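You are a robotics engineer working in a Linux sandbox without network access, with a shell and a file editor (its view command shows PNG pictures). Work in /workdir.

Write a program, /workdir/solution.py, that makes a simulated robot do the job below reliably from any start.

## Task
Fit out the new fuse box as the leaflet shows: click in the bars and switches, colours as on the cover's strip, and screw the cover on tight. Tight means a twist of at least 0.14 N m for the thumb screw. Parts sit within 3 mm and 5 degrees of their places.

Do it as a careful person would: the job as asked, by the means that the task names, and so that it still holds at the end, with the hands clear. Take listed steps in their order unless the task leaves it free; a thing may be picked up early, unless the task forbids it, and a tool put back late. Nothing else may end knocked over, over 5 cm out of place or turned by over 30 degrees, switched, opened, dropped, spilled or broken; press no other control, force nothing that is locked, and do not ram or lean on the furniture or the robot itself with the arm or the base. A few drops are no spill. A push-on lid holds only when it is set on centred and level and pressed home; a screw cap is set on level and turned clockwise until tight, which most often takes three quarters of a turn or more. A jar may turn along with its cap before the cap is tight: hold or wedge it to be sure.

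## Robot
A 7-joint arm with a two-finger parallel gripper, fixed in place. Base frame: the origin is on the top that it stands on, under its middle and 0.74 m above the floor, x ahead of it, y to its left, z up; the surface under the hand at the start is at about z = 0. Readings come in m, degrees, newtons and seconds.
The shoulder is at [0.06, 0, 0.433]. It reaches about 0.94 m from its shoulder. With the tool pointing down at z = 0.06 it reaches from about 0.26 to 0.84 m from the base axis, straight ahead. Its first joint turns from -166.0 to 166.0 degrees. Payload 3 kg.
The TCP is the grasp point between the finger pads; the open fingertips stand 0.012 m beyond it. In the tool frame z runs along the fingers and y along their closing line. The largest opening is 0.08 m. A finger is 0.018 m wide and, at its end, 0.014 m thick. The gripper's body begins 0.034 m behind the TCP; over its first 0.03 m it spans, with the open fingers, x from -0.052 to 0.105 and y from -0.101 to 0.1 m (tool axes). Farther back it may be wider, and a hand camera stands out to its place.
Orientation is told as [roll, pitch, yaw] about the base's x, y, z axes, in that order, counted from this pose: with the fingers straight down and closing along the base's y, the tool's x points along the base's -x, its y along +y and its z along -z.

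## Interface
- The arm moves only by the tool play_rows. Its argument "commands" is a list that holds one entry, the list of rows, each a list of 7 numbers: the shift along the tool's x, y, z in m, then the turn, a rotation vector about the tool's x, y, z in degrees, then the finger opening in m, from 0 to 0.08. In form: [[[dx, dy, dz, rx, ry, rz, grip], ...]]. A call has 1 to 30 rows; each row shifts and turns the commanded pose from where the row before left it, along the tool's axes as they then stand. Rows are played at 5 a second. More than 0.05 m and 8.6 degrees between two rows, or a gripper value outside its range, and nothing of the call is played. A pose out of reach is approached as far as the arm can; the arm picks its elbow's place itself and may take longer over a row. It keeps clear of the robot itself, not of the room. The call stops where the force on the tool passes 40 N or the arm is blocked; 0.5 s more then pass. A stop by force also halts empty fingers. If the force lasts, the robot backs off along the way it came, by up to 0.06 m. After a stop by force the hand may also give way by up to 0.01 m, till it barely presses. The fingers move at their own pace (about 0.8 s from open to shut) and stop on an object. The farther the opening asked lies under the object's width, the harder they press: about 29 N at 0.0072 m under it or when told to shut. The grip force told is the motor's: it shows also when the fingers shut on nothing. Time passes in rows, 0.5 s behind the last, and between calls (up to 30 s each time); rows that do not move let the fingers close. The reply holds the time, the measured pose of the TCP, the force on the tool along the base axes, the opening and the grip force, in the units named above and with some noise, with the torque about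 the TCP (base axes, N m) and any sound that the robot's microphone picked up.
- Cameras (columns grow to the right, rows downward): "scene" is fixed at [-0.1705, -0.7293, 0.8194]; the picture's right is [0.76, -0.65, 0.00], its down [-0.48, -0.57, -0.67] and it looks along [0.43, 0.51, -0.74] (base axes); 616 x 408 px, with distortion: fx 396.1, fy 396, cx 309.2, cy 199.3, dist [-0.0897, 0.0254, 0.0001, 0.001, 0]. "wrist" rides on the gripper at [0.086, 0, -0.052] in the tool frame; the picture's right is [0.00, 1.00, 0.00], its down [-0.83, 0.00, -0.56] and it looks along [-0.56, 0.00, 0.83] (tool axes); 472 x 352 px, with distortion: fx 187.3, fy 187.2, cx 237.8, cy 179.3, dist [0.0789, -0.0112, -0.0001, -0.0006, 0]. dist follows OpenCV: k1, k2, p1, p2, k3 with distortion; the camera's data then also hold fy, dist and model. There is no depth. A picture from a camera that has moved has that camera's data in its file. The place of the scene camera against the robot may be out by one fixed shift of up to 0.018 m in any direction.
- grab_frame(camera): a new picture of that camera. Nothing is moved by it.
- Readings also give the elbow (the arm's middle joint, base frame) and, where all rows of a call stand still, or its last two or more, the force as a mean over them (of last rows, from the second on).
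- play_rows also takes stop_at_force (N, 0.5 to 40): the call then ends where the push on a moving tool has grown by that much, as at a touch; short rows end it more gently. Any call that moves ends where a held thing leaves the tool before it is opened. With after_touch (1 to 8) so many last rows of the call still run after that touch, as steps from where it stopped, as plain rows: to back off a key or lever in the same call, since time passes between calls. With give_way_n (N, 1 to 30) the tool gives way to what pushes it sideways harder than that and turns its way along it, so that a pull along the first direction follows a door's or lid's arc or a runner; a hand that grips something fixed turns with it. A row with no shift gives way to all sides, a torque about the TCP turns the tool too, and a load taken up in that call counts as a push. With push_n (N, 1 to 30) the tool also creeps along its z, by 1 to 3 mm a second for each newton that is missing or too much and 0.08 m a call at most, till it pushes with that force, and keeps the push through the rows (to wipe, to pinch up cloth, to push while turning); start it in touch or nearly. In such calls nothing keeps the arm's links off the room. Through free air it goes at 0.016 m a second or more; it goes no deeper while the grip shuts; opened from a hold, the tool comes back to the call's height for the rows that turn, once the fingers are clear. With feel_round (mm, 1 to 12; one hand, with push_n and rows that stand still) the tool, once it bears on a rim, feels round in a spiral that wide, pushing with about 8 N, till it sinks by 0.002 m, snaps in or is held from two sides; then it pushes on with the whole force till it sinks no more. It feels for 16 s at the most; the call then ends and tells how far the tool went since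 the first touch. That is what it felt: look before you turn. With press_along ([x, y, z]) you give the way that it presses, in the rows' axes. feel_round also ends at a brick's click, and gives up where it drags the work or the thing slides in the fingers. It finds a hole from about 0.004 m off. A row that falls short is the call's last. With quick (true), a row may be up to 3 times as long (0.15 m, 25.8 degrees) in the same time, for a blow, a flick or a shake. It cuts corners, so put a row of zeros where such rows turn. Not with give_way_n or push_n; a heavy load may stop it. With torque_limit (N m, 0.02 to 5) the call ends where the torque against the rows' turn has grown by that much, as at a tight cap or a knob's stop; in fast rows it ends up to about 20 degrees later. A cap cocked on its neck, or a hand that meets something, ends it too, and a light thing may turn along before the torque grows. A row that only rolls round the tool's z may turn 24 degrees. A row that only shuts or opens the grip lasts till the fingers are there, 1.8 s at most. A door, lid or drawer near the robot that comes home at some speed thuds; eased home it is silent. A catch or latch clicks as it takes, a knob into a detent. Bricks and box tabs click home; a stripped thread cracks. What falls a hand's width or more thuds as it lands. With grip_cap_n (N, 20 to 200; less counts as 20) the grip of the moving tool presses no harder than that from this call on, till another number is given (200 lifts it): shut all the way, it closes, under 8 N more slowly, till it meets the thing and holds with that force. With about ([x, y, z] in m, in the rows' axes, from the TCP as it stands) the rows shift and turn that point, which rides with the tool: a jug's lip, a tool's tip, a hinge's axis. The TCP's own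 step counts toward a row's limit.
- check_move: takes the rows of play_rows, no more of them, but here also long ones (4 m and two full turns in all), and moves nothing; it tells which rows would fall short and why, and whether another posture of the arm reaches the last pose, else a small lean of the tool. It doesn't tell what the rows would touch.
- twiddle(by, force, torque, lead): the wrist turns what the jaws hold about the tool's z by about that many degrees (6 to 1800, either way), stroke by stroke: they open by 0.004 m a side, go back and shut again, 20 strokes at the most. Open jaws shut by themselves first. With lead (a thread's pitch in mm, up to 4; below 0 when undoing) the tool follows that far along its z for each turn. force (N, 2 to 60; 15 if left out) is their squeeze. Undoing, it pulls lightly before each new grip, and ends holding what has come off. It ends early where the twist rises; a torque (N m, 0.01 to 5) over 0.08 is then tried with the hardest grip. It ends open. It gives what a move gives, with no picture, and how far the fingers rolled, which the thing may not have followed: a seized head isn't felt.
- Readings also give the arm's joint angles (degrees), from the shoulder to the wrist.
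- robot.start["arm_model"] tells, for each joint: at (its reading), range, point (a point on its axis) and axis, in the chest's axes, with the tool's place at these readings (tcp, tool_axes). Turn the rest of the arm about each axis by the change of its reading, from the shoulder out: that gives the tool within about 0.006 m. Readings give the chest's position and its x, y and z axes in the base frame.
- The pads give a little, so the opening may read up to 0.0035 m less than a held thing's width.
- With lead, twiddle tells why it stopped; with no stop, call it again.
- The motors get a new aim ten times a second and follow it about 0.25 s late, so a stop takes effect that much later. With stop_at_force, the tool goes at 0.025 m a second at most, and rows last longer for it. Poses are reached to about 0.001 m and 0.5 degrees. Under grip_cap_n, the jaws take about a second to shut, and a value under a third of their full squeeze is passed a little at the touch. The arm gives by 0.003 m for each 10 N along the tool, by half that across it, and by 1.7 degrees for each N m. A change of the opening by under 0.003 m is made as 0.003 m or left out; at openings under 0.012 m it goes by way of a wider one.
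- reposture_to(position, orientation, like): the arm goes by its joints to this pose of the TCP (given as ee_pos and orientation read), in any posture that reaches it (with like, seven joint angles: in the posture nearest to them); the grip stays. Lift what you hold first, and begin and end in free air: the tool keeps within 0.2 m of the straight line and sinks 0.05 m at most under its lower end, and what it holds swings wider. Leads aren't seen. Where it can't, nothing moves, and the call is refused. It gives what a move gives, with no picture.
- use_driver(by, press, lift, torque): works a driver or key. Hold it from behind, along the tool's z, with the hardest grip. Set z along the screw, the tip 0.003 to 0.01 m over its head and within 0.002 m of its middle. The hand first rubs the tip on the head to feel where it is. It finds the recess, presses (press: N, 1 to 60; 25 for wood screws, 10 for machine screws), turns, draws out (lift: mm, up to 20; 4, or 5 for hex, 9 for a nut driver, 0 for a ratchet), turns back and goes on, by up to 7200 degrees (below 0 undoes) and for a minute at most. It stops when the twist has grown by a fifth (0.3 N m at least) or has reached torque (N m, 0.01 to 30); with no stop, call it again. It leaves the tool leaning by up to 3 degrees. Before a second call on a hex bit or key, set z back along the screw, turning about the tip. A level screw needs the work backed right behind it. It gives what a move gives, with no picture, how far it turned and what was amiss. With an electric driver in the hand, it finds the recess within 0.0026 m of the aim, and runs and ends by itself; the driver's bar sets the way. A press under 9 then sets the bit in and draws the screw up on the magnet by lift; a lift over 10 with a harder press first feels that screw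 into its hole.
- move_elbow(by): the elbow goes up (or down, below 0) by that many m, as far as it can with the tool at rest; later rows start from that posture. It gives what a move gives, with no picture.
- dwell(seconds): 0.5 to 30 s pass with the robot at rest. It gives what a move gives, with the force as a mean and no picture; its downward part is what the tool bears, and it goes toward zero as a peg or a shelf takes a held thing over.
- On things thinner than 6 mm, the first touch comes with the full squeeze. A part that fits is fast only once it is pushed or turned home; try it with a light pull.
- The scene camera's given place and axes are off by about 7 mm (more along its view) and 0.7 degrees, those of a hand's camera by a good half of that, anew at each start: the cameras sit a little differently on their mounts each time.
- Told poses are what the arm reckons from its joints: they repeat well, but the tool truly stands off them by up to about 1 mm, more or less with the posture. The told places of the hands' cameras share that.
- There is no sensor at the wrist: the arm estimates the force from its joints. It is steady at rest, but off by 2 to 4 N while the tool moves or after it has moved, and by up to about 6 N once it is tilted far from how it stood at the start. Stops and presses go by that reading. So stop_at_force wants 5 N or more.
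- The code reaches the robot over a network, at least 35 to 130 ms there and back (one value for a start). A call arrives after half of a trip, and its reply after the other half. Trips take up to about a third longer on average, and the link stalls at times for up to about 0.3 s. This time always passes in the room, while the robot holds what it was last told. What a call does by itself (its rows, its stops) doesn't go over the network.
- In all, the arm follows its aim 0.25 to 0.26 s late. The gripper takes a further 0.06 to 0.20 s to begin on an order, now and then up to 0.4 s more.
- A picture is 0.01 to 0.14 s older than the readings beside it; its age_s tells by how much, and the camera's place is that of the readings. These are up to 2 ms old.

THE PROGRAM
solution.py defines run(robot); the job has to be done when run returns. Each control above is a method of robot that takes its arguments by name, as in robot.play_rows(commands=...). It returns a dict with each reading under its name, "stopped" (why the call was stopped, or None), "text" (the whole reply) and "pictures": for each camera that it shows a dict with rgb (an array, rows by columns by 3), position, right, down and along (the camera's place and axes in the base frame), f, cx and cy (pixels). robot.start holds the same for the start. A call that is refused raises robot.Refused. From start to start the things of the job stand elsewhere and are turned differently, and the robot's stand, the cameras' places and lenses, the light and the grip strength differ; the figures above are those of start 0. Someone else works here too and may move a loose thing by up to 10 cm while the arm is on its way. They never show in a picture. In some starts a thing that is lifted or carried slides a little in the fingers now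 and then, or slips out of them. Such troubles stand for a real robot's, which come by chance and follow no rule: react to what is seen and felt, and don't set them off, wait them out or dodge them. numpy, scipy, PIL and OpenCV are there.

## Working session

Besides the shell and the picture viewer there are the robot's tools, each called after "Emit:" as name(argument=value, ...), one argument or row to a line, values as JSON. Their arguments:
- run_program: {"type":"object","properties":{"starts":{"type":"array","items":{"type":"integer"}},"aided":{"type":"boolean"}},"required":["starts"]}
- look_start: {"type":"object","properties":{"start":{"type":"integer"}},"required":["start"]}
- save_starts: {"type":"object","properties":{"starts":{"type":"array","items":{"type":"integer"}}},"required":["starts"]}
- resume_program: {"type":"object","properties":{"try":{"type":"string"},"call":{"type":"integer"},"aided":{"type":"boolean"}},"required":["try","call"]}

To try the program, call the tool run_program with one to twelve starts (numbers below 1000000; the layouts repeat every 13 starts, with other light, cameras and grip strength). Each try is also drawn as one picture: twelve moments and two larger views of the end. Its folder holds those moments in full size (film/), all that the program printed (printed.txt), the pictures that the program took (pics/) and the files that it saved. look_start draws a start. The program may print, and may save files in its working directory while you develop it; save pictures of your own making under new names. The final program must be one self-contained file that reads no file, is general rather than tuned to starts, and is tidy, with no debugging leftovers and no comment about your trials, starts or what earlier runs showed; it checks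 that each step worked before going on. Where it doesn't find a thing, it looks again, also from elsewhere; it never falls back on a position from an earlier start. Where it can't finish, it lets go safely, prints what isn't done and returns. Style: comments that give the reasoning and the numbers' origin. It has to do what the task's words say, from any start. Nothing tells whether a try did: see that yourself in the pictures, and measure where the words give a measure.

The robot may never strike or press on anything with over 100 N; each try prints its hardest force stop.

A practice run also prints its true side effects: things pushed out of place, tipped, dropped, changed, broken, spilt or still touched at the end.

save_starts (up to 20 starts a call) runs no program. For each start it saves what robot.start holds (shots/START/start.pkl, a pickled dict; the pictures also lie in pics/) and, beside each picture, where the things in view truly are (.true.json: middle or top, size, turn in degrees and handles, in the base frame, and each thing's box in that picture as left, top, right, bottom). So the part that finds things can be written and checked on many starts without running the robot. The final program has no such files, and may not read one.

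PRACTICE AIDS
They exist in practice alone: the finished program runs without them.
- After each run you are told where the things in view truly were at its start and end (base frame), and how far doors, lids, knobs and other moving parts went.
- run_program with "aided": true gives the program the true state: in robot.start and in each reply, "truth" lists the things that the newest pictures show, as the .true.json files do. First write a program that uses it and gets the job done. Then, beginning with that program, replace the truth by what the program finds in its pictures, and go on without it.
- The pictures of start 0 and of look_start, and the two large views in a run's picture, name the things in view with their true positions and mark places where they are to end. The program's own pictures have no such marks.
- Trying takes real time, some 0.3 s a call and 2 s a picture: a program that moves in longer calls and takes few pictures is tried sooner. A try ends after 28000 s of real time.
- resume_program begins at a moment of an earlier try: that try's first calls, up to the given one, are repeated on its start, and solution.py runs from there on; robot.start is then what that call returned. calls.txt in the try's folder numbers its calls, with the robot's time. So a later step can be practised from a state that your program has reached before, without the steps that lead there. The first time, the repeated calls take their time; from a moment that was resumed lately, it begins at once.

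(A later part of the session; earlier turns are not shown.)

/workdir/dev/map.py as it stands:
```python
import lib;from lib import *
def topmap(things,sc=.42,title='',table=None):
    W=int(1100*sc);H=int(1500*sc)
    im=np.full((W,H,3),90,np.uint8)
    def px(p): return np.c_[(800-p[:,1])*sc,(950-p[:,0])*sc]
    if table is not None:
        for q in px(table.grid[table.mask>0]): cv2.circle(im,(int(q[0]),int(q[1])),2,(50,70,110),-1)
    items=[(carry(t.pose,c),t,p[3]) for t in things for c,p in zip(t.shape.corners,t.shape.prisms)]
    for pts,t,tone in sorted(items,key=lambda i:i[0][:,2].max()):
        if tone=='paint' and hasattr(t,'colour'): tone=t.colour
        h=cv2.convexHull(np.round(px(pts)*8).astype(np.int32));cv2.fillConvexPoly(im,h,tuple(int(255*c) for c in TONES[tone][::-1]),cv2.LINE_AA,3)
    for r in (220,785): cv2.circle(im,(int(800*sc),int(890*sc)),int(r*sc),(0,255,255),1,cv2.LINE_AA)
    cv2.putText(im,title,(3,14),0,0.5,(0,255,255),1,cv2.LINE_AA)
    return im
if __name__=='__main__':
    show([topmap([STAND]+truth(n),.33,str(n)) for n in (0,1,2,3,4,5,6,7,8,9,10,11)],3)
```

```bash
cd /workdir; cat src/g_hands.py
```

```text
# ------------------------------------------------------------------ looking, gripping, moving

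# How far a held thing may be off in the fingers. The pads set it square; as a rule it keeps the height
# and the slant that it stood with, but it can slide down, or swing about their line.
STEADY, SLID, SWUNG = (1.5, 1, .1, .1, .05, .5), (1.5, 1, 2.5, .1, .05, .5), (1.5, 1, 2.5, .1, 2, .5)


class Worker:
    """The arm, its camera and what they know of the bench."""

    def __init__(self, robot):
        self.arm, self.bench, self.table = Arm(robot), Bench(), None
        self.eye = Eye(inverse(self.arm.pose) @ camera_pose(robot.start['pictures']['wrist']))
        # The thing in the fingers, and how it is held.
        self.held = self.grip = None

    # ---------------------------------------------------------- moving

    @property
    def load(self):
        return self.held.at(inverse(self.grip.pose)) if self.held else None

    def holds(self, grip):
        """Whether the opening is that of the grip; the pads give by up to 3.5 mm."""
        return max(grip.width - 3.8, .5) < self.arm.width < grip.width + min(3.6, .6 * grip.width)

    def check_hold(self):
        """Keep track of the held thing."""
        if self.held:
            self.held.pose = self.arm.pose @ self.load.pose
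            if not self.holds(self.grip):
                thing = self.held
                self.arm.play([self.arm.aim] * 4)
                # Fingers that don't shut in that time still hold it, by other faces.
                thing.lost, self.held = True, thing if self.arm.width > .5 else None
                self.grip = self.grip._replace(width=self.arm.width, opening=min(self.arm.width + 14, 80))
                raise Trouble(f'the {thing.name} has slipped')

    def move(self, goal, step=45.0, **options):
        reached = self.arm.go(goal, step, **options)
        self.check_hold()
        return reached

    def feel_to(self, goal):
        """Go slowly and stop at a touch; the force reading is up to 4 N off while the arm moves."""
        return self.move(goal, 4.0, stop_at_force=9)

    def travel(self, goal, opening=None, then=()):
        """Go to a pose over the top of everything. False if that or what follows is out of reach."""
        arm = self.arm
        legs = route(arm.aim, goal, self.grip.width if self.held else opening, self.load,
                     [thing for thing in self.bench.tall if thing is not self.held])
        for leg in legs or ():
            if not self.held:
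                arm.grip = float(opening)
            if leg is legs[-1] and not arm.can(leg + list(then)):
                return False
            reached = arm.play(leg)
            self.check_hold()
            if not reached:
                self.rise()
            # At the goal there may be little room, so only a wrist that has flipped is put right there.
            arm.untwist(50 if leg is legs[-1] else 15)
            self.check_hold()
            if not reached:
                raise Trouble('the arm was stopped on its way')
        return bool(legs)

    def rise(self):
        top = raised(self.arm.aim, self.arm.width, self.load)
        self.move(top, 20.0)

    # ---------------------------------------------------------- looking

    def photo(self):
        arm = self.arm
        return Photo(arm.robot.grab_frame(camera='wrist')['pictures']['wrist'], self.eye, arm.pose[:3, 3], arm.width)

    def look_at(self, point, spin=0.0, distance=280.0):
        """A photo of a point from about this distance, or None."""
        outward = unit((point - SHOULDER) * (1, 1, 0))
        tool = tool_pose(0, 0, 0, math.degrees(math.atan2(outward[1], outward[0])) + spin)
        # Aim with the upper half of the picture; the fingers hide some of the lower.
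        ray = (tool @ self.eye.mount)[:3, :3] @ unit(np.array((0, -.15, 1)))
        tool[:3, 3] = point - distance * ray - carry(tool, self.eye.mount[:3, 3])
        for out, up in sorted(itertools.product(range(-300, 301, 30), (0, 60, 120)), key=lambda step: math.hypot(*step)):
            goal = shift(*outward[:2] * out, up) @ tool
            if ease(goal) > 20 and room(hand(goal, 0), self.bench.tall) > 25 and self.travel(goal, 0):
                return self.photo()
        return None

    def views(self, centre, reach, distance=280.0):
        """Photos that cover the table round centre, the nearest first, each with the point that it is aimed at."""
        points = square_grid(centre, 4, .75 * distance, 0).reshape(-1, 3)
        offsets = np.linalg.norm(points - points[len(points) // 2], axis=1)
        for count, index in enumerate(np.argsort(offsets, kind='stable')):
            point = points[index]
            wanted = not count or (self.table.bears(MODELS[SCREW].at(shift(*point))) if self.table else point[0] > -100)
            if offsets[index] <= reach and wanted and 150 < np.linalg.norm((point - SHOULDER)[:2]) < 950:
                if photo := self.look_at(point, 90.0 * (count % 2), distance):
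                    yield point, photo

    def survey(self):
        """Find the kit, and how the camera truly sits on the hand."""
        arm, bench, photos = self.arm, self.bench, []
        arm.grip = 0.0
        # Steep and slanting views in turn, all from higher than the leaflet stands.
        ring = [from_polar([azimuth, 380, 330, 0, 5, 0] if k % 2 else [azimuth, 420, 340, 0, 25, 0])
                for k, azimuth in enumerate(range(-70, 99, 21))]
        for pose in ring if to_polar(arm.pose)[0] < 14 else ring[::-1]:
            arm.play(arc(arm.aim, pose))
            photos.append(self.photo())
        bench.discover(['box'], photos)
        for point, photo in self.views((400, 0), 450, 480.0) if bench.missing(['box']) else ():
            photos.append(photo)
            bench.discover(['box'], photos[-3:], point, 300)
            if not bench.missing(['box']):
                break
        if bench.missing(['box']):
            raise Trouble('the box is nowhere to be seen')
        fit(bench.things, photos, [STAND], radii=(8, 5, 3, 2, 2, 2), calibrate=True)
        self.eye.calibrated = True
        bench.discover(['cover'], photos, bench.box.middle, 480)
        # The leaflet leans behind the box. Anywhere else, the room's long edges could pass for it.
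        behind = carry(bench.box.pose, (0, 260, 0))
        bench.discover(['leaflet'], photos, behind, 220)
        # Only views with the hand turned tell a shift of the camera from a shift of the box.
        for spin, distance in ((90, 230), (170, 280), (90, 300), (-70, 260)):
            if photo := self.look_at(bench.box.middle, spin, distance + 150 * bool(bench.missing(['leaflet']))):
                photos.append(photo)
                fit(bench.named('box', 'cover'), photos, bench.tall, radii=(9, 6, 4, 3, 2, 2), calibrate=True)
                bench.discover(['leaflet'], photos, behind, 220)
        for leaflet in bench.named('leaflet'):
            bench.refresh(leaflet, photos)
        back = next((leaflet.pose for leaflet in bench.named('leaflet')), bench.box.pose @ shift(y=220))
        bench.fixtures = [STAND, Thing('wall', WALL, upright(*back[:2, 3], yaw_of(back)))]
        names = [name for name in KIT if name != 'leaflet']
        bench.discover(names, photos, bench.box.middle, 620)
        self.confirm()
        self.table = Table(bench.things, photos)
        self.complete(names, photos)
        self.table = Table(bench.things, photos)
        bench.things += [MODELS[SCREW].at(rack.pose @ hole) for rack in bench.named(RACK) for hole in RACK_HOLES]
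        return True

    def shows_again(self, thing):
        """Clutter can pass for a part in one view, so a doubtful find has to show in another."""
        photos = (self.look_at(thing.middle, spin, 240) for spin in (45, 135))
        return any(photo and self.bench.refresh(thing, [photo]) for photo in photos)

    def confirm(self):
        for thing in [thing for thing in self.bench.things if thing.doubtful]:
            if not self.shows_again(thing):
                self.bench.things.remove(thing)
            thing.doubtful = False

    def complete(self, names, photos=None):
        """Look closer, all over the table, for the things of these kinds that are still missing."""
        bench, photos = self.bench, [] if photos is None else photos
        for point, photo in self.views(bench.box.middle, 650) if bench.missing(names) else ():
            photos.append(photo)
            bench.discover(names, photos[-1:] + photos[-3:-1], point, 190)
            self.confirm()
            if not bench.missing(names):
                break

    def pick_out(self, thing, photo, centre):
        """Follow up what a photo seems to show of a fallen part from two more sides. Returns its pose, or None."""
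        # It may have knocked its neighbours aside.
        self.check_round(thing.at(shift(*centre)), [photo])
        guesses = [guess for guess in glimpses(thing, photo, self.bench.but(thing), centre, 170) if self.table.bears(guess, 0)]
        for _ in range(2):
            if guesses:
                place, others = guesses[0].middle, self.bench.but(thing)
                near = [guess for guess in guesses if np.linalg.norm(guess.middle - place) < 45]
                guesses = [guess for guess in guesses if guess not in near]
                closer = [one for spin in (60, 150) if (one := self.look_at(place, spin, 180 + thing.shape.radius))]
                near = near[:4] + [guess for one in closer for guess in glimpses(thing, one, others, place, 40)[:4]]
                if closer and (pose := pin_down(near, [photo, *closer], others)) is not None:
                    return pose
        return None

    def find_again(self, thing):
        """Search for a thing that is not where it was: round its old place first, then ever farther.

        Returns the photo that shows it."""
        bench, old, thing.lost = self.bench, thing.middle * (1, 1, 0), True
        if thing.name == SCREW:
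            # A screw stands only in its rack, which may have been moved with it.
            rack = bench.named(RACK)[0]
            photo = self.find_again(rack)
            for hole in RACK_HOLES:
                thing.pose = rack.pose @ hole
                if room([thing], bench.but(rack), 1) > 0 and bench.refresh(thing, [photo]):
                    thing.lost = False
                    return photo
        distance = 380.0 if thing.shape.radius > 120 else 280.0
        sides = ((old, photo) for spin in (90, 170) if (photo := self.look_at(old, spin, distance)))
        for point, photo in itertools.chain(self.views(old, 0, distance), sides, self.views(old, 650, distance), self.views(old, 300, .7 * distance)):
            pose = None
            if thing.name in ('box', 'cover', RACK):
                found = candidates(thing.at(np.eye(4)), [photo], bench.but(thing, *bench.named(SCREW)), point, 170, 3)
                pose = next((seen.pose for strength, seen in found
                             if self.table.bears(seen, 0) and (strength > 2.5 or self.shows_again(seen))), None)
            if pose is None and thing.name in RESTS:
                pose = self.pick_out(thing, photo, point)
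            if pose is not None:
                thing.pose, thing.colours, thing.lost, thing.fresh = pose, [], False, True
                bench.note_colour(thing, [photo])
                return photo
        raise Stuck(f'the {thing.name} is nowhere to be seen')

    def check_round(self, thing, photos):
        """Measure a thing's neighbours anew; those that have gone are marked as lost."""
        for other in self.bench.but(thing, self.held, *self.bench.tall):
            if gap(other, thing, 121) < 120:
                other.lost = self.bench.refresh(other, photos) is False

    # ---------------------------------------------------------- gripping

    def grasp(self, thing, grips, then=lambda grip: (), suits=lambda: True):
        """Take a thing by the first of the grips that the arm can do, with what is to follow. False if there is none."""
        arm = self.arm
        for grip in itertools.islice(grips, 8):
            tool = thing.pose @ grip.pose @ grip.skew
            if self.travel(above(thing, tool, grip.opening), grip.opening, [tool, *then(grip)]):
                break
            thing.snags.append(tool)
        else:
            return False
        photos = [self.photo()]
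        seen = self.bench.refresh(thing, photos)
        thing.lost = seen is False or not (seen or thing.fresh)
        self.check_round(thing, photos)
        planned, tool, thing.fresh = tool, thing.pose @ grip.pose @ grip.skew, False
        if thing.lost or not suits() or max(apart(planned, tool)) > 12 or leeway(thing, grip, self.bench.but(thing), False) < 0:
            raise Trouble(f'the {thing.name} is not as it seemed')
        self.move(above(thing, tool, grip.opening))
        if not (self.feel_to(tool) and arm.open(0) and self.holds(grip)):
            arm.open(grip.opening)
            thing.snags.append(tool)
            thing.lost = True
            raise Trouble(f'the fingers do not get round the {thing.name}')
        self.held, self.grip = thing, Grip(grip.pose @ inverse(tool) @ arm.pose, grip.width, grip.opening)
        return True

    def measure_hold(self, photo):
        """See how the held thing really sits between the fingers. False if the photo doesn't tell."""
        def attempt(pose, slack, doubt=0.0):
            seen = self.held.at(photo.tool @ pose)
            (share,), _ = fit([seen], [photo], self.bench.but(self.held), slack, (8, 5, 3, 2, 2), frame=photo.tool)
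            return share - doubt, inverse(photo.tool) @ seen.pose

        known = self.load.pose
        tries = [attempt(shift(z=slid) @ known, SLID, .01 * slid) for slid in (0, 4, 8)]
        tries += [attempt(turn(y=swung) @ known, SWUNG, .1) for swung in (6, -6)]
        if self.held.name in (NARROW, WIDE) and known[2, 2] < -.9:
            tries.append(attempt(known @ turn(z=180), SLID, .15))
        if max(share for share, _ in tries) < .6:
            tries += [attempt(turn(y=swung) @ shift(z=slid) @ known, SWUNG, .15) for swung in range(-54, 55, 12) for slid in (0, 8)]
        share, pose = max(tries, key=lambda one: one[0])
        if share > .45:
            # One photo tells the range only to 1 %, which would show as a sideways error, too.
            if abs(pose[2, 3] - known[2, 3]) < 2 and apart(pose, known)[1] < 3:
                pose = attempt(known, STEADY)[1]
            self.held.pose, self.grip = photo.tool @ pose, self.grip._replace(pose=inverse(pose))
        return share > .45

    def release(self, opening):
        thing, self.held = self.held, None
        self.arm.open(opening)
        self.move(above(thing, self.arm.aim, opening), 20.0)

    def put_down(self, placed):
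        """Stand the held thing on the table as placed shows it. False if that is out of reach."""
        thing, planned = self.held, placed.pose @ self.grip.pose
        if not self.travel(raised(planned, self.grip.width, self.load), then=[planned]):
            return False
        sure, tool = self.measure_hold(self.photo()), placed.pose @ self.grip.pose
        if apart(planned, tool)[1] > 12:
            raise Trouble(f'the {thing.name} has swung in the fingers')
        self.move(raised(tool, self.grip.width, self.load))
        self.feel_to(shift(z=-1.5 if sure else -8) @ tool)
        if sure and thing.pose[2, 3] - placed.pose[2, 3] > 6:
            raise Trouble(f'something is in the way of the {thing.name}')
        thing.pose, thing.lost = placed.pose, thing.lost or not sure or thing.name == SCREW
        self.release(self.grip.opening)
        return True

    def let_go(self):
        """Lift the hand clear, and leave anything held on a free spot: at rest if possible, else as it hangs."""
        self.rise()
        if thing := self.held:
            others = self.bench.but(thing)
            for posture in settled(thing), resting(thing, thing.pose):
                spots = (placed for placed in free_spots(posture, thing.middle, (0, 45, -45, 90, -90), others, self.table)
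                         if leeway(placed, self.grip, others) > 5)
                if any(map(self.put_down, itertools.islice(spots, 0, 30, 5))):
                    return
            self.feel_to(shift(z=-lowest([thing]) - 1.5) @ self.arm.aim)
            self.release(self.grip.opening)

    def set_aside(self, thing, seat, keep_out=()):
        """Carry a part to a free spot from which it can be fitted. False if there is no way."""
        for grips, placed in carries(thing, seat, self.bench.but(thing), keep_out, self.table, self.bench.tall):
            def then(grip):
                up, over = (raised(one.pose @ grip.pose, grip.width, thing.at(inverse(grip.pose))) for one in (thing, placed))
                return [up, *arc(up, over), placed.pose @ grip.pose]

            if self.grasp(thing, grips, then):
                return self.put_down(placed)
        return False

    def nudge(self, thing):
        """Slide a part that no grip can get at. The pads have more hold on it than the table has."""
        arm, thing.lost, thing.snags = self.arm, True, []
        for tool, leg in nudges(thing, self.bench.but(thing), self.table):
            if self.travel(above(thing, tool, 0), 0, [tool, shift(*leg) @ tool]):
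                self.feel_to(tool)
                arm.press(7)
                arm.press(7, min(30, round(np.linalg.norm(leg) / 4)), leg)
                thing.pose = shift(*leg) @ thing.pose
                return

    def drag(self, thing, leg):
        """Slide a large thing over the table and see where it ends."""
        if not self.grasp(thing, drag_grips(thing, leg, self.bench.but(thing)), lambda grip: [shift(*leg) @ thing.pose @ grip.pose]):
            raise Trouble(f'no grip on the {thing.name} is within reach')
        # The arm sags under a sideways pull and would press the heavy box on to the table, so that is eased up a little.
        # It then takes some 13 N to move; twice that means it has met something.
        lift = 4 * (thing.name == 'box')
        self.move(shift(z=lift) @ self.arm.aim)
        self.move(shift(*leg) @ self.arm.aim, 10.0, stop_at_force=30)
        self.move(shift(z=-thing.pose[2, 3].clip(0, lift)) @ self.arm.aim)
        self.release(self.grip.opening)
        self.find_again(thing)
```

```bash
cd /workdir; cat src/h_job.py
```

```text
# ------------------------------------------------------------------ the job

# Heights in the box: a screw's tip when it rests on the thread, and the TCP that holds its knob all the way down.
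SCREW_REST, KNOB_Z = 68.5, 98.0
# The task asks for 0.14 N m; the rest is a margin for the arm's estimate.
TIGHT = .2, .16


class Job(Worker):
    """The leaflet's steps."""

    def __init__(self, robot):
        super().__init__(robot)
        self.slots, self.done, self.strokes = [], [], collections.Counter()

    def persist(self, action, tries=14):
        """Repeat an action until it reports success; each trouble leaves the hand empty and clear."""
        reason = 'it did not come out right'
        for _ in range(tries):
            try:
                self.let_go()
                # The search for one thing may show that another has gone.
                for thing in self.bench.things * 2:
                    if thing.lost:
                        self.find_again(thing)
                if action():
                    return
            except Trouble as trouble:
                reason = str(trouble)
        raise Stuck(reason)

    def one(self, name):
        self.complete([name])
        if not self.bench.named(name):
            raise Trouble(f'the {name} is nowhere to be seen')
        return self.bench.named(name)[0]

    # ---------------------------------------------------------- getting ready

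    def read_cover(self):
        cover = self.one('cover')
        # Two sides, since glare can wash the colours out.
        photos = [photo for spin in (0, 90) if (photo := self.look_at(carry(cover.pose, (0, STRIP_Y, COVER_TOP)), spin, 220))]
        cover.lost = not (photos and self.bench.refresh(cover, photos))
        self.slots = None if cover.lost else read_strip(cover, photos, self.bench.but(cover))
        return bool(self.slots)

    def make_way(self, thing, seat, keep_out=(), insist=True):
        """Move a part out of keep_out, to where it can be picked up for its seat."""
        bench = self.bench
        loose = [other for other in bench.named(*BAR_SEATS, NARROW, WIDE) if other is not thing and not other.lost]
        fixed = bench.but(thing, *loose)
        if thing.name == 'cover':
            return self.shift_cover(thing, seat, keep_out, fixed, loose)
        if self.set_aside(thing, seat, keep_out):
            return None
        # A part that is hemmed in needs its neighbours moved first.
        for (grip, *_), _ in carries(thing, seat, fixed, keep_out, self.table, bench.tall) if insist else ():
            space = hand(thing.pose @ grip.pose @ grip.skew, grip.opening)
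            for other in loose:
                if room(space, [other]) < 6:
                    self.make_way(other, bench.box.pose @ usual_seat(other), [*keep_out, *space], False)
            return self.make_way(thing, seat, keep_out, False)
        self.nudge(thing)
        raise Trouble(f'there is no way to move the {thing.name} to a free spot')

    def shift_cover(self, cover, seat, keep_out, fixed, loose):
        """Slide the cover to where its handle is within reach; failing that, to where it can be carried off."""
        def merit(grips):
            def rate(pose):
                moved = cover.at(pose)
                return max(leeway(moved, grip, fixed) for grip in grips) if room([moved], keep_out, 16) > 15 else 0
            return rate

        handles = [grip for grip in fitting_grips(cover) if seat_leeway(cover, grip, seat, self.bench.tall) > 0]
        sides = [grip for grip in pinches(cover, 3) if abs(grip.pose[0, 3]) < 100]
        if not (handles and self.slide(cover, merit(handles), fixed, loose, keep_out) or self.set_aside(cover, seat, keep_out)
                or self.slide(cover, merit(sides), fixed, loose, keep_out)):
            raise Trouble('there is no room to move the cover')

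    def slide(self, thing, merit, fixed, loose, keep_out=()):
        for legs, in_the_way in slides(thing, merit, fixed, loose, self.table):
            path = sweep(thing, legs)
            goal = (path[-1] if thing.name == 'box' else keep_out[-1] if keep_out else self.bench.box).pose
            for other in in_the_way:
                if room([other], path, 13) < 12:
                    self.make_way(other, goal @ usual_seat(other), [*path, *keep_out])
            ends = thing.middle + np.cumsum(legs, 0)
            for end in ends:
                self.drag(thing, (end - thing.middle) * (1, 1, 0))
            return True
        return False

    def place_box(self):
        """Close to its base the arm can't hold its fingers straight down, so the box may have to be drawn out."""
        bench = self.bench
        merit, loose = box_merit(bench.box.pose, bench.tall), bench.named(*BAR_SEATS, NARROW, WIDE, 'cover')
        if merit < 7 and self.slide(bench.box, lambda pose: box_merit(pose, bench.tall) - max(merit + 4, 0),
                                    bench.but(bench.box, *loose), loose):
            return False
        if merit < 0:
            raise Trouble('there is no room to slide the box')
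        return True

    # ---------------------------------------------------------- fitting

    def fetch(self, things, seat, suits=lambda thing: True):
        """Pick up the handiest of these parts. False if one had to be moved first."""
        bench = self.bench
        place = bench.box.pose @ seat
        model = MODELS[things[0].name]
        if max(seat_leeway(model, grip, place, bench.tall) for grip in fitting_grips(model)) < 0:
            self.place_box()
            return False
        options = [(direct_grips(thing, place, bench.but(thing), bench.tall), thing) for thing in things]
        grips, thing = max(options, key=lambda pair: (pair[0][0][0] if pair[0] else 0) - gap(pair[1], bench.box, 900) / 100)
        if self.grasp(thing, (grip for _, grip in grips), lambda grip: [raised(thing.pose @ grip.pose, grip.width, thing.at(inverse(grip.pose)))],
                      lambda: suits(thing)):
            return True
        self.make_way(thing, place)
        return False

    def tool_for(self, seat, x=0.0, y=0.0, z=0.0):
        """The tool's pose that has the held part this far from its seat."""
        return self.bench.box.pose @ shift(x, y, z) @ seat @ self.grip.pose

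    def measure(self):
        """Measure the held part and the box in one photo, so that the camera's own errors cancel."""
        photo, box = self.photo(), self.bench.box
        self.measure_hold(photo)
        if not self.bench.refresh(box, [photo]):
            box.lost = True
            self.rise()
            self.find_again(box)
            return False
        return True

    def bring(self, seat, x, z):
        """Carry the held part over the box and lower it to x and z from its seat."""
        def as_planned():
            return (self.measure() and apart(near, self.tool_for(seat, x, z=z))[1] < 12
                    and room(hand(self.tool_for(seat), self.grip.width), [self.bench.box], 1) > .3)

        for _ in range(4):
            near = self.tool_for(seat, x, z=z)
            if not self.travel(raised(near, self.grip.width, self.load), then=[self.tool_for(seat)]):
                break
            if as_planned():
                near = self.tool_for(seat, x, z=z)
                self.move(raised(near, self.grip.width, self.load))
                if self.feel_to(near) and as_planned():
                    return
        raise Trouble(f'the {self.held.name} does not get to its place')

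    def push_home(self, forces, **options):
        """Press with growing force until the part clicks."""
        heard = ''
        for force in forces:
            self.arm.press(force, **options)
            options, heard = {}, self.arm.heard
            if 'snap' in heard:
                break
        # The arm bends a little under the load, so a part may slip home only as that ends.
        self.arm.press(2, 3)
        self.check_hold()
        return 'snap' in heard + self.arm.heard

    def leave(self, seat):
        thing = self.held
        self.bench.join(thing, seat)
        self.release(FITTING[thing.name][2])

    def fit_bar(self, name):
        seat = bar_seat(name)
        if not self.fetch([self.one(name)], seat):
            return False
        # The clips stand 6 mm over the floor and leave 0.6 mm all round.
        for _ in range(3):
            self.bring(seat, 0, 8)
            self.move(self.tool_for(seat, z=7))
            self.arm.settle(self.tool_for(seat, z=7))
            if self.push_home((8, 18, 26, 30), feel_round=2):
                self.leave(seat)
                return True
        raise Trouble(f'the {name} does not click in')

    def switches_for(self, slot):
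        """The loose switches of a slot's colour; all are matched to all open slots at once."""
        loose, slots = self.bench.named(NARROW, WIDE), [other for other in self.slots if other not in self.done]
        costs = [[hue_cost(thing.colours, colour) + 9 * ((thing.name == WIDE) != (modules == 2)) for colour, modules, _ in slots]
                 for thing in loose]
        return [loose[a] for a, b in zip(*linear_sum_assignment(np.reshape(costs, (-1, len(slots)))))
                if slots[b][0] == slot[0] and costs[a][b] < 9]

    def fit_switch(self, slot):
        colour, _, x = slot
        if not self.switches_for(slot):
            self.complete([NARROW, WIDE])
        if not self.switches_for(slot):
            raise Trouble(f'no {colour} switch is to be seen')
        seat = shift(x, 0, ON_RAIL)
        if not self.fetch(self.switches_for(slot), seat, lambda thing: thing in self.switches_for(slot)):
            return False
        # Each switch comes down 2 mm clear of the last and moves up to it just over the rail; the last one does so
        # over the rail's end stop, which stands 18 mm above the seat. The row has 0.3 mm of play per switch.
        height = 22 if x < -90 else 9
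        for extra in (.2, -.7, 1):
            self.bring(seat, -2, 23)
            self.feel_to(self.tool_for(seat, -2, z=height))
            self.move(self.tool_for(seat, extra, z=height), 1.0)
            self.feel_to(self.tool_for(seat, extra, z=7))
            if self.push_home((10, 18, 26, 30, 30)):
                self.leave(seat)
                self.done.append(slot)
                return True
        raise Trouble(f'the {colour} switch does not click in')

    def fit_cover(self):
        seat = shift(z=RIM)
        if not self.fetch([self.one('cover')], seat):
            return False
        # The window meets the switches' noses 16 mm over the seat, with 1 mm of play all round.
        self.bring(seat, 0, 21)
        for x, y in ((0, 0), (0, 1), (0, -1), (1, 0), (-1, 0)):
            self.move(self.tool_for(seat, x, y, 19))
            self.arm.settle(self.tool_for(seat, x, y, 19))
            self.feel_to(self.tool_for(seat, x, y, -1))
            if self.held.pose[2, 3] < RIM + 3:
                self.leave(seat)
                return True
        raise Trouble('the cover does not go down')

    def screw_tool(self, x):
        """Where each stroke on a screw begins. The fingers clear the switches only within 30 degrees of the box's y axis."""
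        box = self.bench.box.pose
        yaw = max((0, 180), key=lambda yaw: min(ease(box @ tool_pose(x, 0, z, yaw + end)) for end in (-30, 30) for z in (KNOB_Z, 150)))
        return box @ tool_pose(x, 0, KNOB_Z, yaw + 30)

    def fit_screw(self, x):
        bench, seat = self.bench, shift(x, 0, SCREW_REST)
        if not self.fetch(bench.named(SCREW), seat):
            return False

        def merit(seat):
            placed = self.held.at(bench.box.pose @ seat)
            return (min(leeway(placed, self.grip._replace(opening=FITTING[SCREW][2]), [bench.box, *bench.tall]), 10)
                    - abs(to_polar(self.tool_for(seat))[5] - to_polar(self.screw_tool(x))[5]) / 100)

        seat = max((seat @ turn(z=yaw) for yaw in range(0, 360, 15)), key=merit)
        for _ in range(3):
            self.bring(seat, 0, 15)
            self.move(self.tool_for(seat, z=13))
            self.arm.settle(self.tool_for(seat, z=13))
            self.arm.press(5, feel_round=3)
            self.check_hold()
            # The tip goes 10 mm down through the cover before it meets the thread.
            if self.held.pose[2, 3] < SCREW_REST + 4:
                self.leave(seat)
                return True
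        raise Trouble('the screw does not go into its hole')

    def tighten(self, x):
        arm, box = self.arm, self.bench.box
        if not self.travel(raised(self.screw_tool(x), 32), 32):
            raise Trouble('the screw is out of reach')
        box.lost = not self.bench.refresh(box, [self.photo()])
        if box.lost or not (self.move(raised(self.screw_tool(x), 32)) and self.feel_to(self.screw_tool(x))):
            return False
        # Six turns of 0.8 mm bring a screw home. Most of that needs no feel, and plain rows are quicker.
        while self.strokes[x] < 27:
            self.strokes[x] += 3
            arm.spin(60, 3)
            arm.go(self.screw_tool(x))
        tight = slipped = 0
        for _ in range(40):
            # The fingers slip at about 0.22 N m, weak ones sooner; then less is asked.
            arm.twiddle(by=60, force=40, torque=TIGHT[slipped > 1], lead=.8)
            if arm.width < 27:
                raise Trouble('the screw is not between the fingers')
            reached = 'torque asked' in str(arm.reply['stopped'])
            tight, slipped = tight + reached, slipped + (not reached and arm.reply.get('strokes', 1) > 1)
            # The arm's estimate of the twist is rough, so it has to show twice.
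            if tight > 1:
                return True
            arm.go(self.screw_tool(x))
        raise Trouble('the screw does not get tight')

    def steps(self):
        yield 'finding the kit', self.survey
        yield 'reading the cover', self.read_cover
        yield 'bringing the box within reach', self.place_box
        for name in BAR_SEATS:
            yield f'the {name}', functools.partial(self.fit_bar, name)
        # The leaflet has the wide switches first, then the row from their end on.
        for slot in sorted(self.slots, key=lambda slot: (-slot[1], -slot[2])):
            yield f'the {slot[0]} switch', functools.partial(self.fit_switch, slot)
        yield 'the cover', self.fit_cover
        for x in (-POST_X, POST_X):
            yield 'a thumb screw', functools.partial(self.fit_screw, x)
            yield 'tightening a thumb screw', functools.partial(self.tighten, x)


def run(robot):
    job = Job(robot)
    try:
        for step, action in job.steps():
            job.persist(action)
    except Stuck as trouble:
        print(f'Not done: {step} and all after it, because {trouble}.')
    with contextlib.suppress(Trouble):
        job.let_go()
```

```bash
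cd /workdir; cat src/e_bench.py; cat dev/ideal.py
```

```text
# ------------------------------------------------------------------ what lies on the bench

NARROW, WIDE, SCREW, RACK = 'breaker', 'wide switch', 'thumb screw', 'screw rack'
# The leaflet's list of parts: colour and width in modules of each switch.
SWITCHES = [('red', 2), ('purple', 2), ('green', 1), ('yellow', 1), ('orange', 1), *[('black', 1)] * 2, *[('blue', 1)] * 3]
# One model for each kind of thing, as it stands at the start, and how many the kit has.
MODELS = {model.name: model for model in (
    Thing('box', box_shape(), np.eye(4)), Thing('cover', cover_shape(), np.eye(4)),
    Thing('leaflet', leaflet_shape(), turn(x=60)), Thing(RACK, rack_shape(), np.eye(4)),
    Thing('neutral bar', bar_shape('blue'), np.eye(4)), Thing('earth bar', bar_shape('green'), np.eye(4)),
    Thing('busbar', busbar_shape(), np.eye(4)), Thing(WIDE, breaker_shape(2), np.eye(4)),
    Thing(NARROW, breaker_shape(1), np.eye(4)), Thing(SCREW, screw_shape(), np.eye(4)))}
KIT = {**dict.fromkeys(MODELS, 1), WIDE: 2, NARROW: 8, SCREW: 0}
RACK_HOLES = [shift(x, 0, 8) for x in (-25, 25)]
# How a part can come to rest on the table.
RESTS = {**dict.fromkeys((NARROW, WIDE, *BAR_SEATS), [np.eye(4), turn(y=90), turn(y=-90), turn(x=90), turn(x=-90), turn(y=180)]),
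         SCREW: [turn(y=90), turn(y=180)], 'cover': [np.eye(4)]}


def resting(model, tumble):
    """The model tumbled over, with its middle above the origin and its lowest point on the table."""
    tumbled = model.at(tumble)
    return model.at(shift(*-tumbled.middle[:2], -tumbled.bounds[0][2]) @ tumble)


def settled(thing):
    """The same for the way that the thing would come to rest from its present slant."""
    rest = max(RESTS[thing.name], key=lambda tumble: tumble[2, :3] @ thing.pose[2, :3])
    return resting(thing, turn(z=yaw_of(thing.pose @ inverse(rest))) @ rest)


def evidence(share, count):
    """Above 1 for a real thing; clutter matches up to half of a model's edges."""
    return (share - .46) * math.sqrt(min(count, 100))


def in_view(thing, photos, others):
    """The share of a thing (of the leaflet: of its lower half) that at least one of the photos has a free view of."""
    points = carry(thing.pose, thing.shape.points[::7])
    points, seen = points[points[:, 2] < 140], False
    for photo in photos:
        rays = points - photo.pose[:3, 3]
        depth = render(photo.pose[:3, 3], unit(rays), others)[0]
        seen |= photo.inside(photo.project(points), 12) & (depth > np.linalg.norm(rays, axis=1))
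    return seen.mean()


def candidates(model, photos, others, centre, reach, most=6):
    """Things like the model that the photos show round centre, each with the evidence for it."""
    found, eye = [], photos[0].eye
    finder, fix = Finder(model, photos, others), eye.fix
    coarse = round(finder.cell * 1.3)
    # One long edge, such as the table's, fits any model whose other edges are out of view.
    poses = [pose for _, pose in finder.search(centre, reach)
             if np.linalg.norm((pose[:3, 3] - SHOULDER)[:2]) < 920 and in_view(model.at(pose), photos, others) > .65]
    for pose in poses[:most]:
        if finder.cell > 5:
            pose = max(finder.peaks(pose[:2, 3], 40), key=lambda peak: peak[0], default=(0, pose))[1]
        for flip in (0, 180) if len(finder.yaws) < 36 else (0,):
            thing = model.at(pose @ turn(z=flip))
            (share,), (count,) = fit([thing], photos, others, radii=(coarse, .7 * coarse, 4, 3, 2, 2), calibrate=not eye.calibrated)
            if evidence(share, count) > 1 and not any(overlap(thing, other) for other in others) and in_view(thing, photos, others) > .6:
                colours = colours_of(thing, model.shape.tone, photos, others)
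                # A nearly whole outline counts even where shade or print spoils the colour.
                if evidence(share, count) > 4 or colours and np.median(affinity(np.concatenate(colours), model.shape.tone)) > .3:
                    found.append((evidence(share, count), thing))
            eye.fix = fix
    return sorted(found, key=lambda pair: -pair[0])


def fit_freely(thing, photos, others):
    """Fit a part that may lean any way. Returns the evidence for it, less if nothing bears it or it is inside something."""
    (share,), (count,) = fit([thing], photos, others, (20, 20, 8, 12, 12, 15), (max(6, thing.shape.radius // 15), 5, 4, 3, 2, 2))
    colours = colours_of(thing, thing.shape.tone, photos, others)
    if (not colours or np.median(affinity(np.concatenate(colours), thing.shape.tone)) < .3 or in_view(thing, photos, others) < .55
            or any(overlap(thing, other) and gap(thing, other) < -5 for other in others if other.name in ('box', NARROW, WIDE))):
        return 0.0
    return evidence(share, count / len(photos)) - max(abs(min(lowest([thing]), room([thing], others))) - 3, 0) / 8


def glimpses(thing, photo, others, centre, reach):
    """Poses in which a photo may show a fallen part, on the table or on top of something, the likeliest first."""
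    found = []
    for tumble, height in itertools.product(RESTS[thing.name], (0, 20, 40)):
        model = thing.at(shift(z=height) @ resting(thing, tumble).pose)
        hiding = [other for other in others if not height or other.name not in ('box', 'cover', RACK)]
        for _, pose in Finder(model, [photo], hiding).search(centre, reach)[:3]:
            for flip in (0, 180) if thing.name not in BAR_SEATS and tumble[2, 2] > .9 else (0,):
                seen = thing.at(pose @ turn(z=flip))
                found.append((fit_freely(seen, [photo], others), seen))
    return [seen for strength, seen in sorted(found, key=lambda pair: -pair[0]) if strength > .6]


def pin_down(guesses, photos, others):
    """The pose of a fallen part that agrees with photos from several sides, or None."""
    def attempt(seen):
        return fit_freely(seen, photos, others), seen

    strength, best = max(map(attempt, guesses), key=lambda pair: pair[0])
    for _ in range(3):
        middle = shift(*best.middle)
        jolts = [best.at(middle @ untwist(six) @ inverse(middle) @ best.pose) for step in (8, -8) for six in np.diag([1, 1, 1, 2, 2, 2]) * step]
        before, (strength, best) = strength, max((strength, best), *map(attempt, jolts), key=lambda pair: pair[0])
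        if strength < before + .2:
            break
    # Most parts end flat on the table, and knowing that makes the fit more exact.
    flat = best.at(shift(*best.middle[:2]) @ settled(best).pose)
    (share,), (count,) = fit([flat], photos, others)
    if evidence(share, count / len(photos)) > max(strength - .4, 1.5):
        return flat.pose
    return best.pose if strength > 1.5 else None


class Bench:
    """The loose things that have been found, kept up to date from wrist photos.

    A part that has been fitted becomes part of the box's shape."""

    def __init__(self):
        self.things, self.wanted, self.fixtures = [], dict(KIT), [STAND]

    def named(self, *names):
        return [thing for thing in self.things if thing.name in names]

    @property
    def box(self):
        return self.named('box')[0]

    @property
    def tall(self):
        """What reaches into the height of travel."""
        return self.fixtures + self.named('leaflet') + [bar for bar in self.named('busbar') if abs(bar.pose[2, 0]) > .9]

    def but(self, *things):
        return [thing for thing in self.fixtures + self.things if thing not in things and not thing.lost]

    def missing(self, names=KIT):
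        return [name for name in names if len(self.named(name)) < self.wanted[name]]

    def discover(self, names, photos, centre=(400, 0), reach=700):
        """Add what the photos show of the kinds still missing, the surest first."""
        found = [pair for name in self.missing(names) for pair in candidates(
            MODELS[name], photos, self.but(), centre, reach, 4 + 5 * (self.wanted[name] - len(self.named(name))))]
        for strength, thing in sorted(found, key=lambda pair: -pair[0]):
            if self.missing([thing.name]) and not any(overlap(thing, other) for other in self.but()):
                thing.doubtful = strength < 2.5
                # A bar looks the same from both ends; as it is laid out, it points the way that the box does.
                if thing.name in BAR_SEATS and thing.pose[:3, 0] @ self.box.pose[:3, 0] < 0:
                    thing.pose = thing.pose @ turn(z=180)
                self.things.append(thing)
                self.note_colour(thing, photos)
                if thing.colours:
                    self.refresh(thing, photos)

    def note_colour(self, thing, photos):
        """A switch's model takes on the colour seen; with a wrong one its two ends would be confused."""
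        if thing.name in (NARROW, WIDE):
            modules = 1 + (thing.name == WIDE)
            thing.colours += colours_of(MODELS[thing.name].at(thing.pose), 'paint', photos, self.but(thing))
            if thing.colours:
                thing.shape = breaker_shape(modules, min((colour for colour, width in SWITCHES if width == modules),
                                                         key=lambda colour: hue_cost(thing.colours, colour)))

    def refresh(self, thing, photos):
        """Fit a thing anew. True if it is seen, False if it is gone, None if the photos can't tell."""
        def attempt(start):
            moved = thing.at(thing.pose @ start)
            (share,), (count,) = fit([moved], photos, self.but(thing), (5, 5, .02, .02, .02, 4), (8, 5, 3, 2, 2))
            return share, count, moved.pose

        share, count, pose = first = attempt(np.eye(4))
        if thing.name in (NARROW, WIDE) and thing.pose[2, 2] > .9:
            share, count, pose = max(first, attempt(turn(z=180)), key=lambda one: one[0])
        elif thing.name in ('box', 'cover') and share < .8:
            # Their long edges fit nearly as well when they have moved lengthwise, so only a clear gain counts.
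            others = (attempt(shift(x)) for x in (-9, 9, -18, 18))
            share, count, pose = next((one for one in others if one[0] > max(.8, share + .12)), first)
        # Where a thing is expected, less will do than in a search.
        if evidence(share + .15, count) > 1:
            thing.pose = pose
            self.note_colour(thing, photos)
            return True
        return False if count > 30 and share < .33 else None

    def join(self, thing, pose):
        self.things.remove(thing)
        self.wanted[thing.name] -= 1
        self.box.shape = self.box.shape.joined(thing.shape, pose)


class Table:
    """Where a thing may be set down: among the things that stand on the table, and on like wood near them."""
    CELL = 10

    def __init__(self, things, photos):
        self.grid = square_grid((350, 0), 80, self.CELL, 0)
        feet = np.concatenate([carry(thing.pose, thing.shape.vertices) for thing in things])
        among = cv2.fillConvexPoly(np.zeros(self.grid.shape[:2], np.uint8), cv2.convexHull(self.cells(feet[feet[:, 2] < 20])), 1)
        views, votes = np.zeros((2, *among.shape))
        hues = [shade(photo.sample(photo.project(self.grid), cv2.blur(photo.image, (3, 3))))[..., 1:] for photo in photos]
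        seen = [photo.inside(photo.project(self.grid)) & (photo.sample(photo.project(self.grid), photo.free_of([STAND, *things])) > .9)
                for photo in photos]
        wood = np.median(np.concatenate([hue[mask & (among > 0)] for hue, mask in zip(hues, seen)]), 0)
        for hue, mask in zip(hues, seen):
            views += mask
            votes += mask & (np.linalg.norm(hue - wood, axis=-1) < .5 * np.linalg.norm(wood))
        bare = cv2.medianBlur(np.uint8((votes > .6 * views) | among), 5) & cv2.dilate(among, np.ones((41, 41)))
        for thing in things:
            if thing.name == 'leaflet':
                # It stands at the back, where a wall may be near.
                bare[(self.grid - thing.pose[:3, 3]) @ unit(thing.pose[:3, 1] * (1, 1, 0)) > 60] = 0
        self.mask = cv2.erode(bare, np.ones((3, 3)))

    def cells(self, points):
        return np.round((points[:, :2] - self.grid[0, 0, :2]) / self.CELL).astype(np.int32).clip(0, len(self.grid) - 1)

    def bears(self, thing, share=.7):
        """Whether the thing, shrunk about its middle to this share of its size, lies over the table."""
        columns, rows = self.cells(thing.middle + (carry(thing.pose, thing.shape.vertices) - thing.middle) * share).T
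        return self.mask[rows, columns].all()


def read_strip(cover, photos, others):
    """The switches' colours and places along the rail, as the cover's strip shows them."""
    colours = [colour for colour, modules in SWITCHES for _ in range(modules)]
    places = (np.arange(len(colours)) - (len(colours) - 1) / 2) * MODULE
    costs = []
    for x in places:
        patch = Thing('patch', Shape([label(x - 6.5, x + 6.5, STRIP_Y - 2.5, STRIP_Y + 2.5, COVER_TOP, 'paint')]), cover.pose)
        samples = colours_of(patch, 'paint', photos, others)
        if not samples:
            return None
        costs.append([hue_cost(samples, colour) for colour in colours])
    order = [colours[k] for k in linear_sum_assignment(costs)[1]]
    slots = []
    while order:
        colour, modules = order[0], dict(SWITCHES)[order[0]]
        if order[:modules] != [colour] * modules:
            return None
        slots.append((colour, modules, places[:modules].mean()))
        order, places = order[modules:], places[modules:]
    return slots


"""ideal-world recovery test: ideal.py first_seed count [kinds]"""
from lib import *
import lib
from map import topmap
class FakeArm:
    def __init__(s): s.aim=s.pose=tool_pose(420,0,250,0);s.grip=s.width=0.;s.job=None;s.want=0
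    def play(s,poses,**o):
        ok=all(ease(p)>-6 for p in poses);s.aim=s.pose=poses[-1];s.width=s.grip or s.want
        return ok
    def can(s,poses): return all(ease(p)>-1 for p in poses)
    def go(s,goal,step=45,**o): return s.play(straight(s.aim,goal))
    def untwist(s,*a): pass
    def press(s,*a): pass
    def open(s,o): s.grip=s.width=float(o);return True
class Ideal(Job):
    def __init__(s,bench,table):
        s.arm,s.bench,s.table=FakeArm(),bench,table;s.held=s.grip=None;s.slots,s.done=[],[];s.log=[]
    def photo(s): return None
    def holds(s,g): return True
    def measure_hold(s,p): return True
    def check_round(s,t,p): pass
    def find_again(s,t):
        if t.lost and s.log[-2:]==['lost']*2: raise Fatal('stuck')
        if t.lost: s.log.append('lost')
        t.lost=False
        if t.name==SCREW and abs(t.pose[2,2]-math.cos(math.radians(115)))<.02: t.pose=shift(*t.middle[:2])@settled(t).pose
    def put_down(s,placed):
        t=s.held;r=Job.put_down(s,placed);s.log.append(f'{t.name[:4]}>{twist(placed.pose).round(0)}' if r else 'noput')
        if r: s.find_again(t)
        return r
    def nudge(s,t):
        m=t.middle;Job.nudge(s,t)
        if np.linalg.norm(t.middle-m)>1: s.log.append(f'nudge{(t.middle-m)[:2].round()}')
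    def drag(s,t,leg): s.log.append(f'drag {t.name}');Job.drag(s,t,leg)
Bench.refresh=lambda *a:True
class Fatal(Exception): pass
RUNS=[r for r in sorted(glob.glob('/workdir/runs/02[57]_*')) if len(glob.glob(r+'/s*.pkl'))>18]
def add_wall(b):
    back=next((l.pose for l in b.named('leaflet')),b.box.pose@shift(y=220))
    b.fixtures=[STAND,Thing('wall',WALL,upright(*back[:2,3],yaw_of(back)))]
def case(seed,kinds=None):
    g=np.random.default_rng(seed);run=RUNS[g.integers(len(RUNS))]
    kind=g.choice(kinds or ['bar','bar','busbar','wide','narrow','narrow','narrow','screw'])
    step={'bar':g.integers(3,5),'busbar':5,'wide':g.integers(6,8),'narrow':g.integers(8,16),'screw':g.choice([17,19]),'cover':16}[kind]
    b,tb=sstate(run+f'/s{step:02d}.pkl');add_wall(b)
    names={'bar':[BARS[step-3]] if step<5 else [],'busbar':['busbar'],'wide':[WIDE],'narrow':[NARROW],'screw':[SCREW],'cover':['cover']}[kind]
    c=b.named(*names);t=c[g.integers(len(c))]
    for _ in range(500):
        a,e=to_polar(shift(*t.middle)@FINGERS_DOWN),to_polar(shift(*b.box.middle)@FINGERS_DOWN)
        f=g.choice([0,g.random()]);az=np.radians(a[0]+(e[0]-a[0])*f);r=np.clip(a[1],420,720)*(1-f)+np.clip(e[1],420,720)*f if f else a[1]
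        xy=SHOULDER[:2]+r*np.array([np.cos(az),np.sin(az)])+g.normal(0,g.choice([20,20,70]),2)
        tum=RESTS[t.name];tum=tum[g.integers(len(tum))]
        new=upright(*xy,g.uniform(0,360) if kind!='cover' else yaw_of(t.pose)+g.normal(0,15))@resting(t,tum).pose
        m=t.at(new)
        if room([m],b.but(t),3)>.5 and not any(overlap(m,o) for o in b.but(t)) and tb.bears(m) and not any(carry(inverse(l.pose),m.middle)[2]<0 and abs(carry(inverse(l.pose),m.middle)[0])<210 for l in b.named('leaflet')): break
    t.pose=new
    seat=shift(g.choice([-133,133]),0,SCREW_REST) if kind=='screw' else shift(z=RIM) if kind=='cover' else shift(g.uniform(-99,90),0,ON_RAIL) if kind in('wide','narrow') else bar_seat(t.name)
    return run,b,tb,t,seat
def attempt(seed,kinds=None):
    run,b,tb,t,seat=case(seed,kinds);j=Ideal(b,tb);p0=twist(t.pose).round(0);t0=time.process_time();ok='ok'
    try: j.persist(lambda:j.fetch([t],seat))
    except (Trouble,Stuck,Fatal) as e: ok='FAIL '+str(e)
    return ok,f'{seed} {run[-2:]} {t.name} {p0} cpu {time.process_time()-t0:.0f} {ok} '+' '.join(j.log),len(j.log)
if __name__=='__main__':
    a,n=int(sys.argv[1]),int(sys.argv[2]);bad=0
    for seed in range(a,a+n):
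        ok,line,k=attempt(seed,sys.argv[3:] or None);bad+=ok!='ok'
        if ok!='ok' or k>4 or 'nudge' in line: print(line[:230],flush=True)
    print('failed',bad,'of',n)
```

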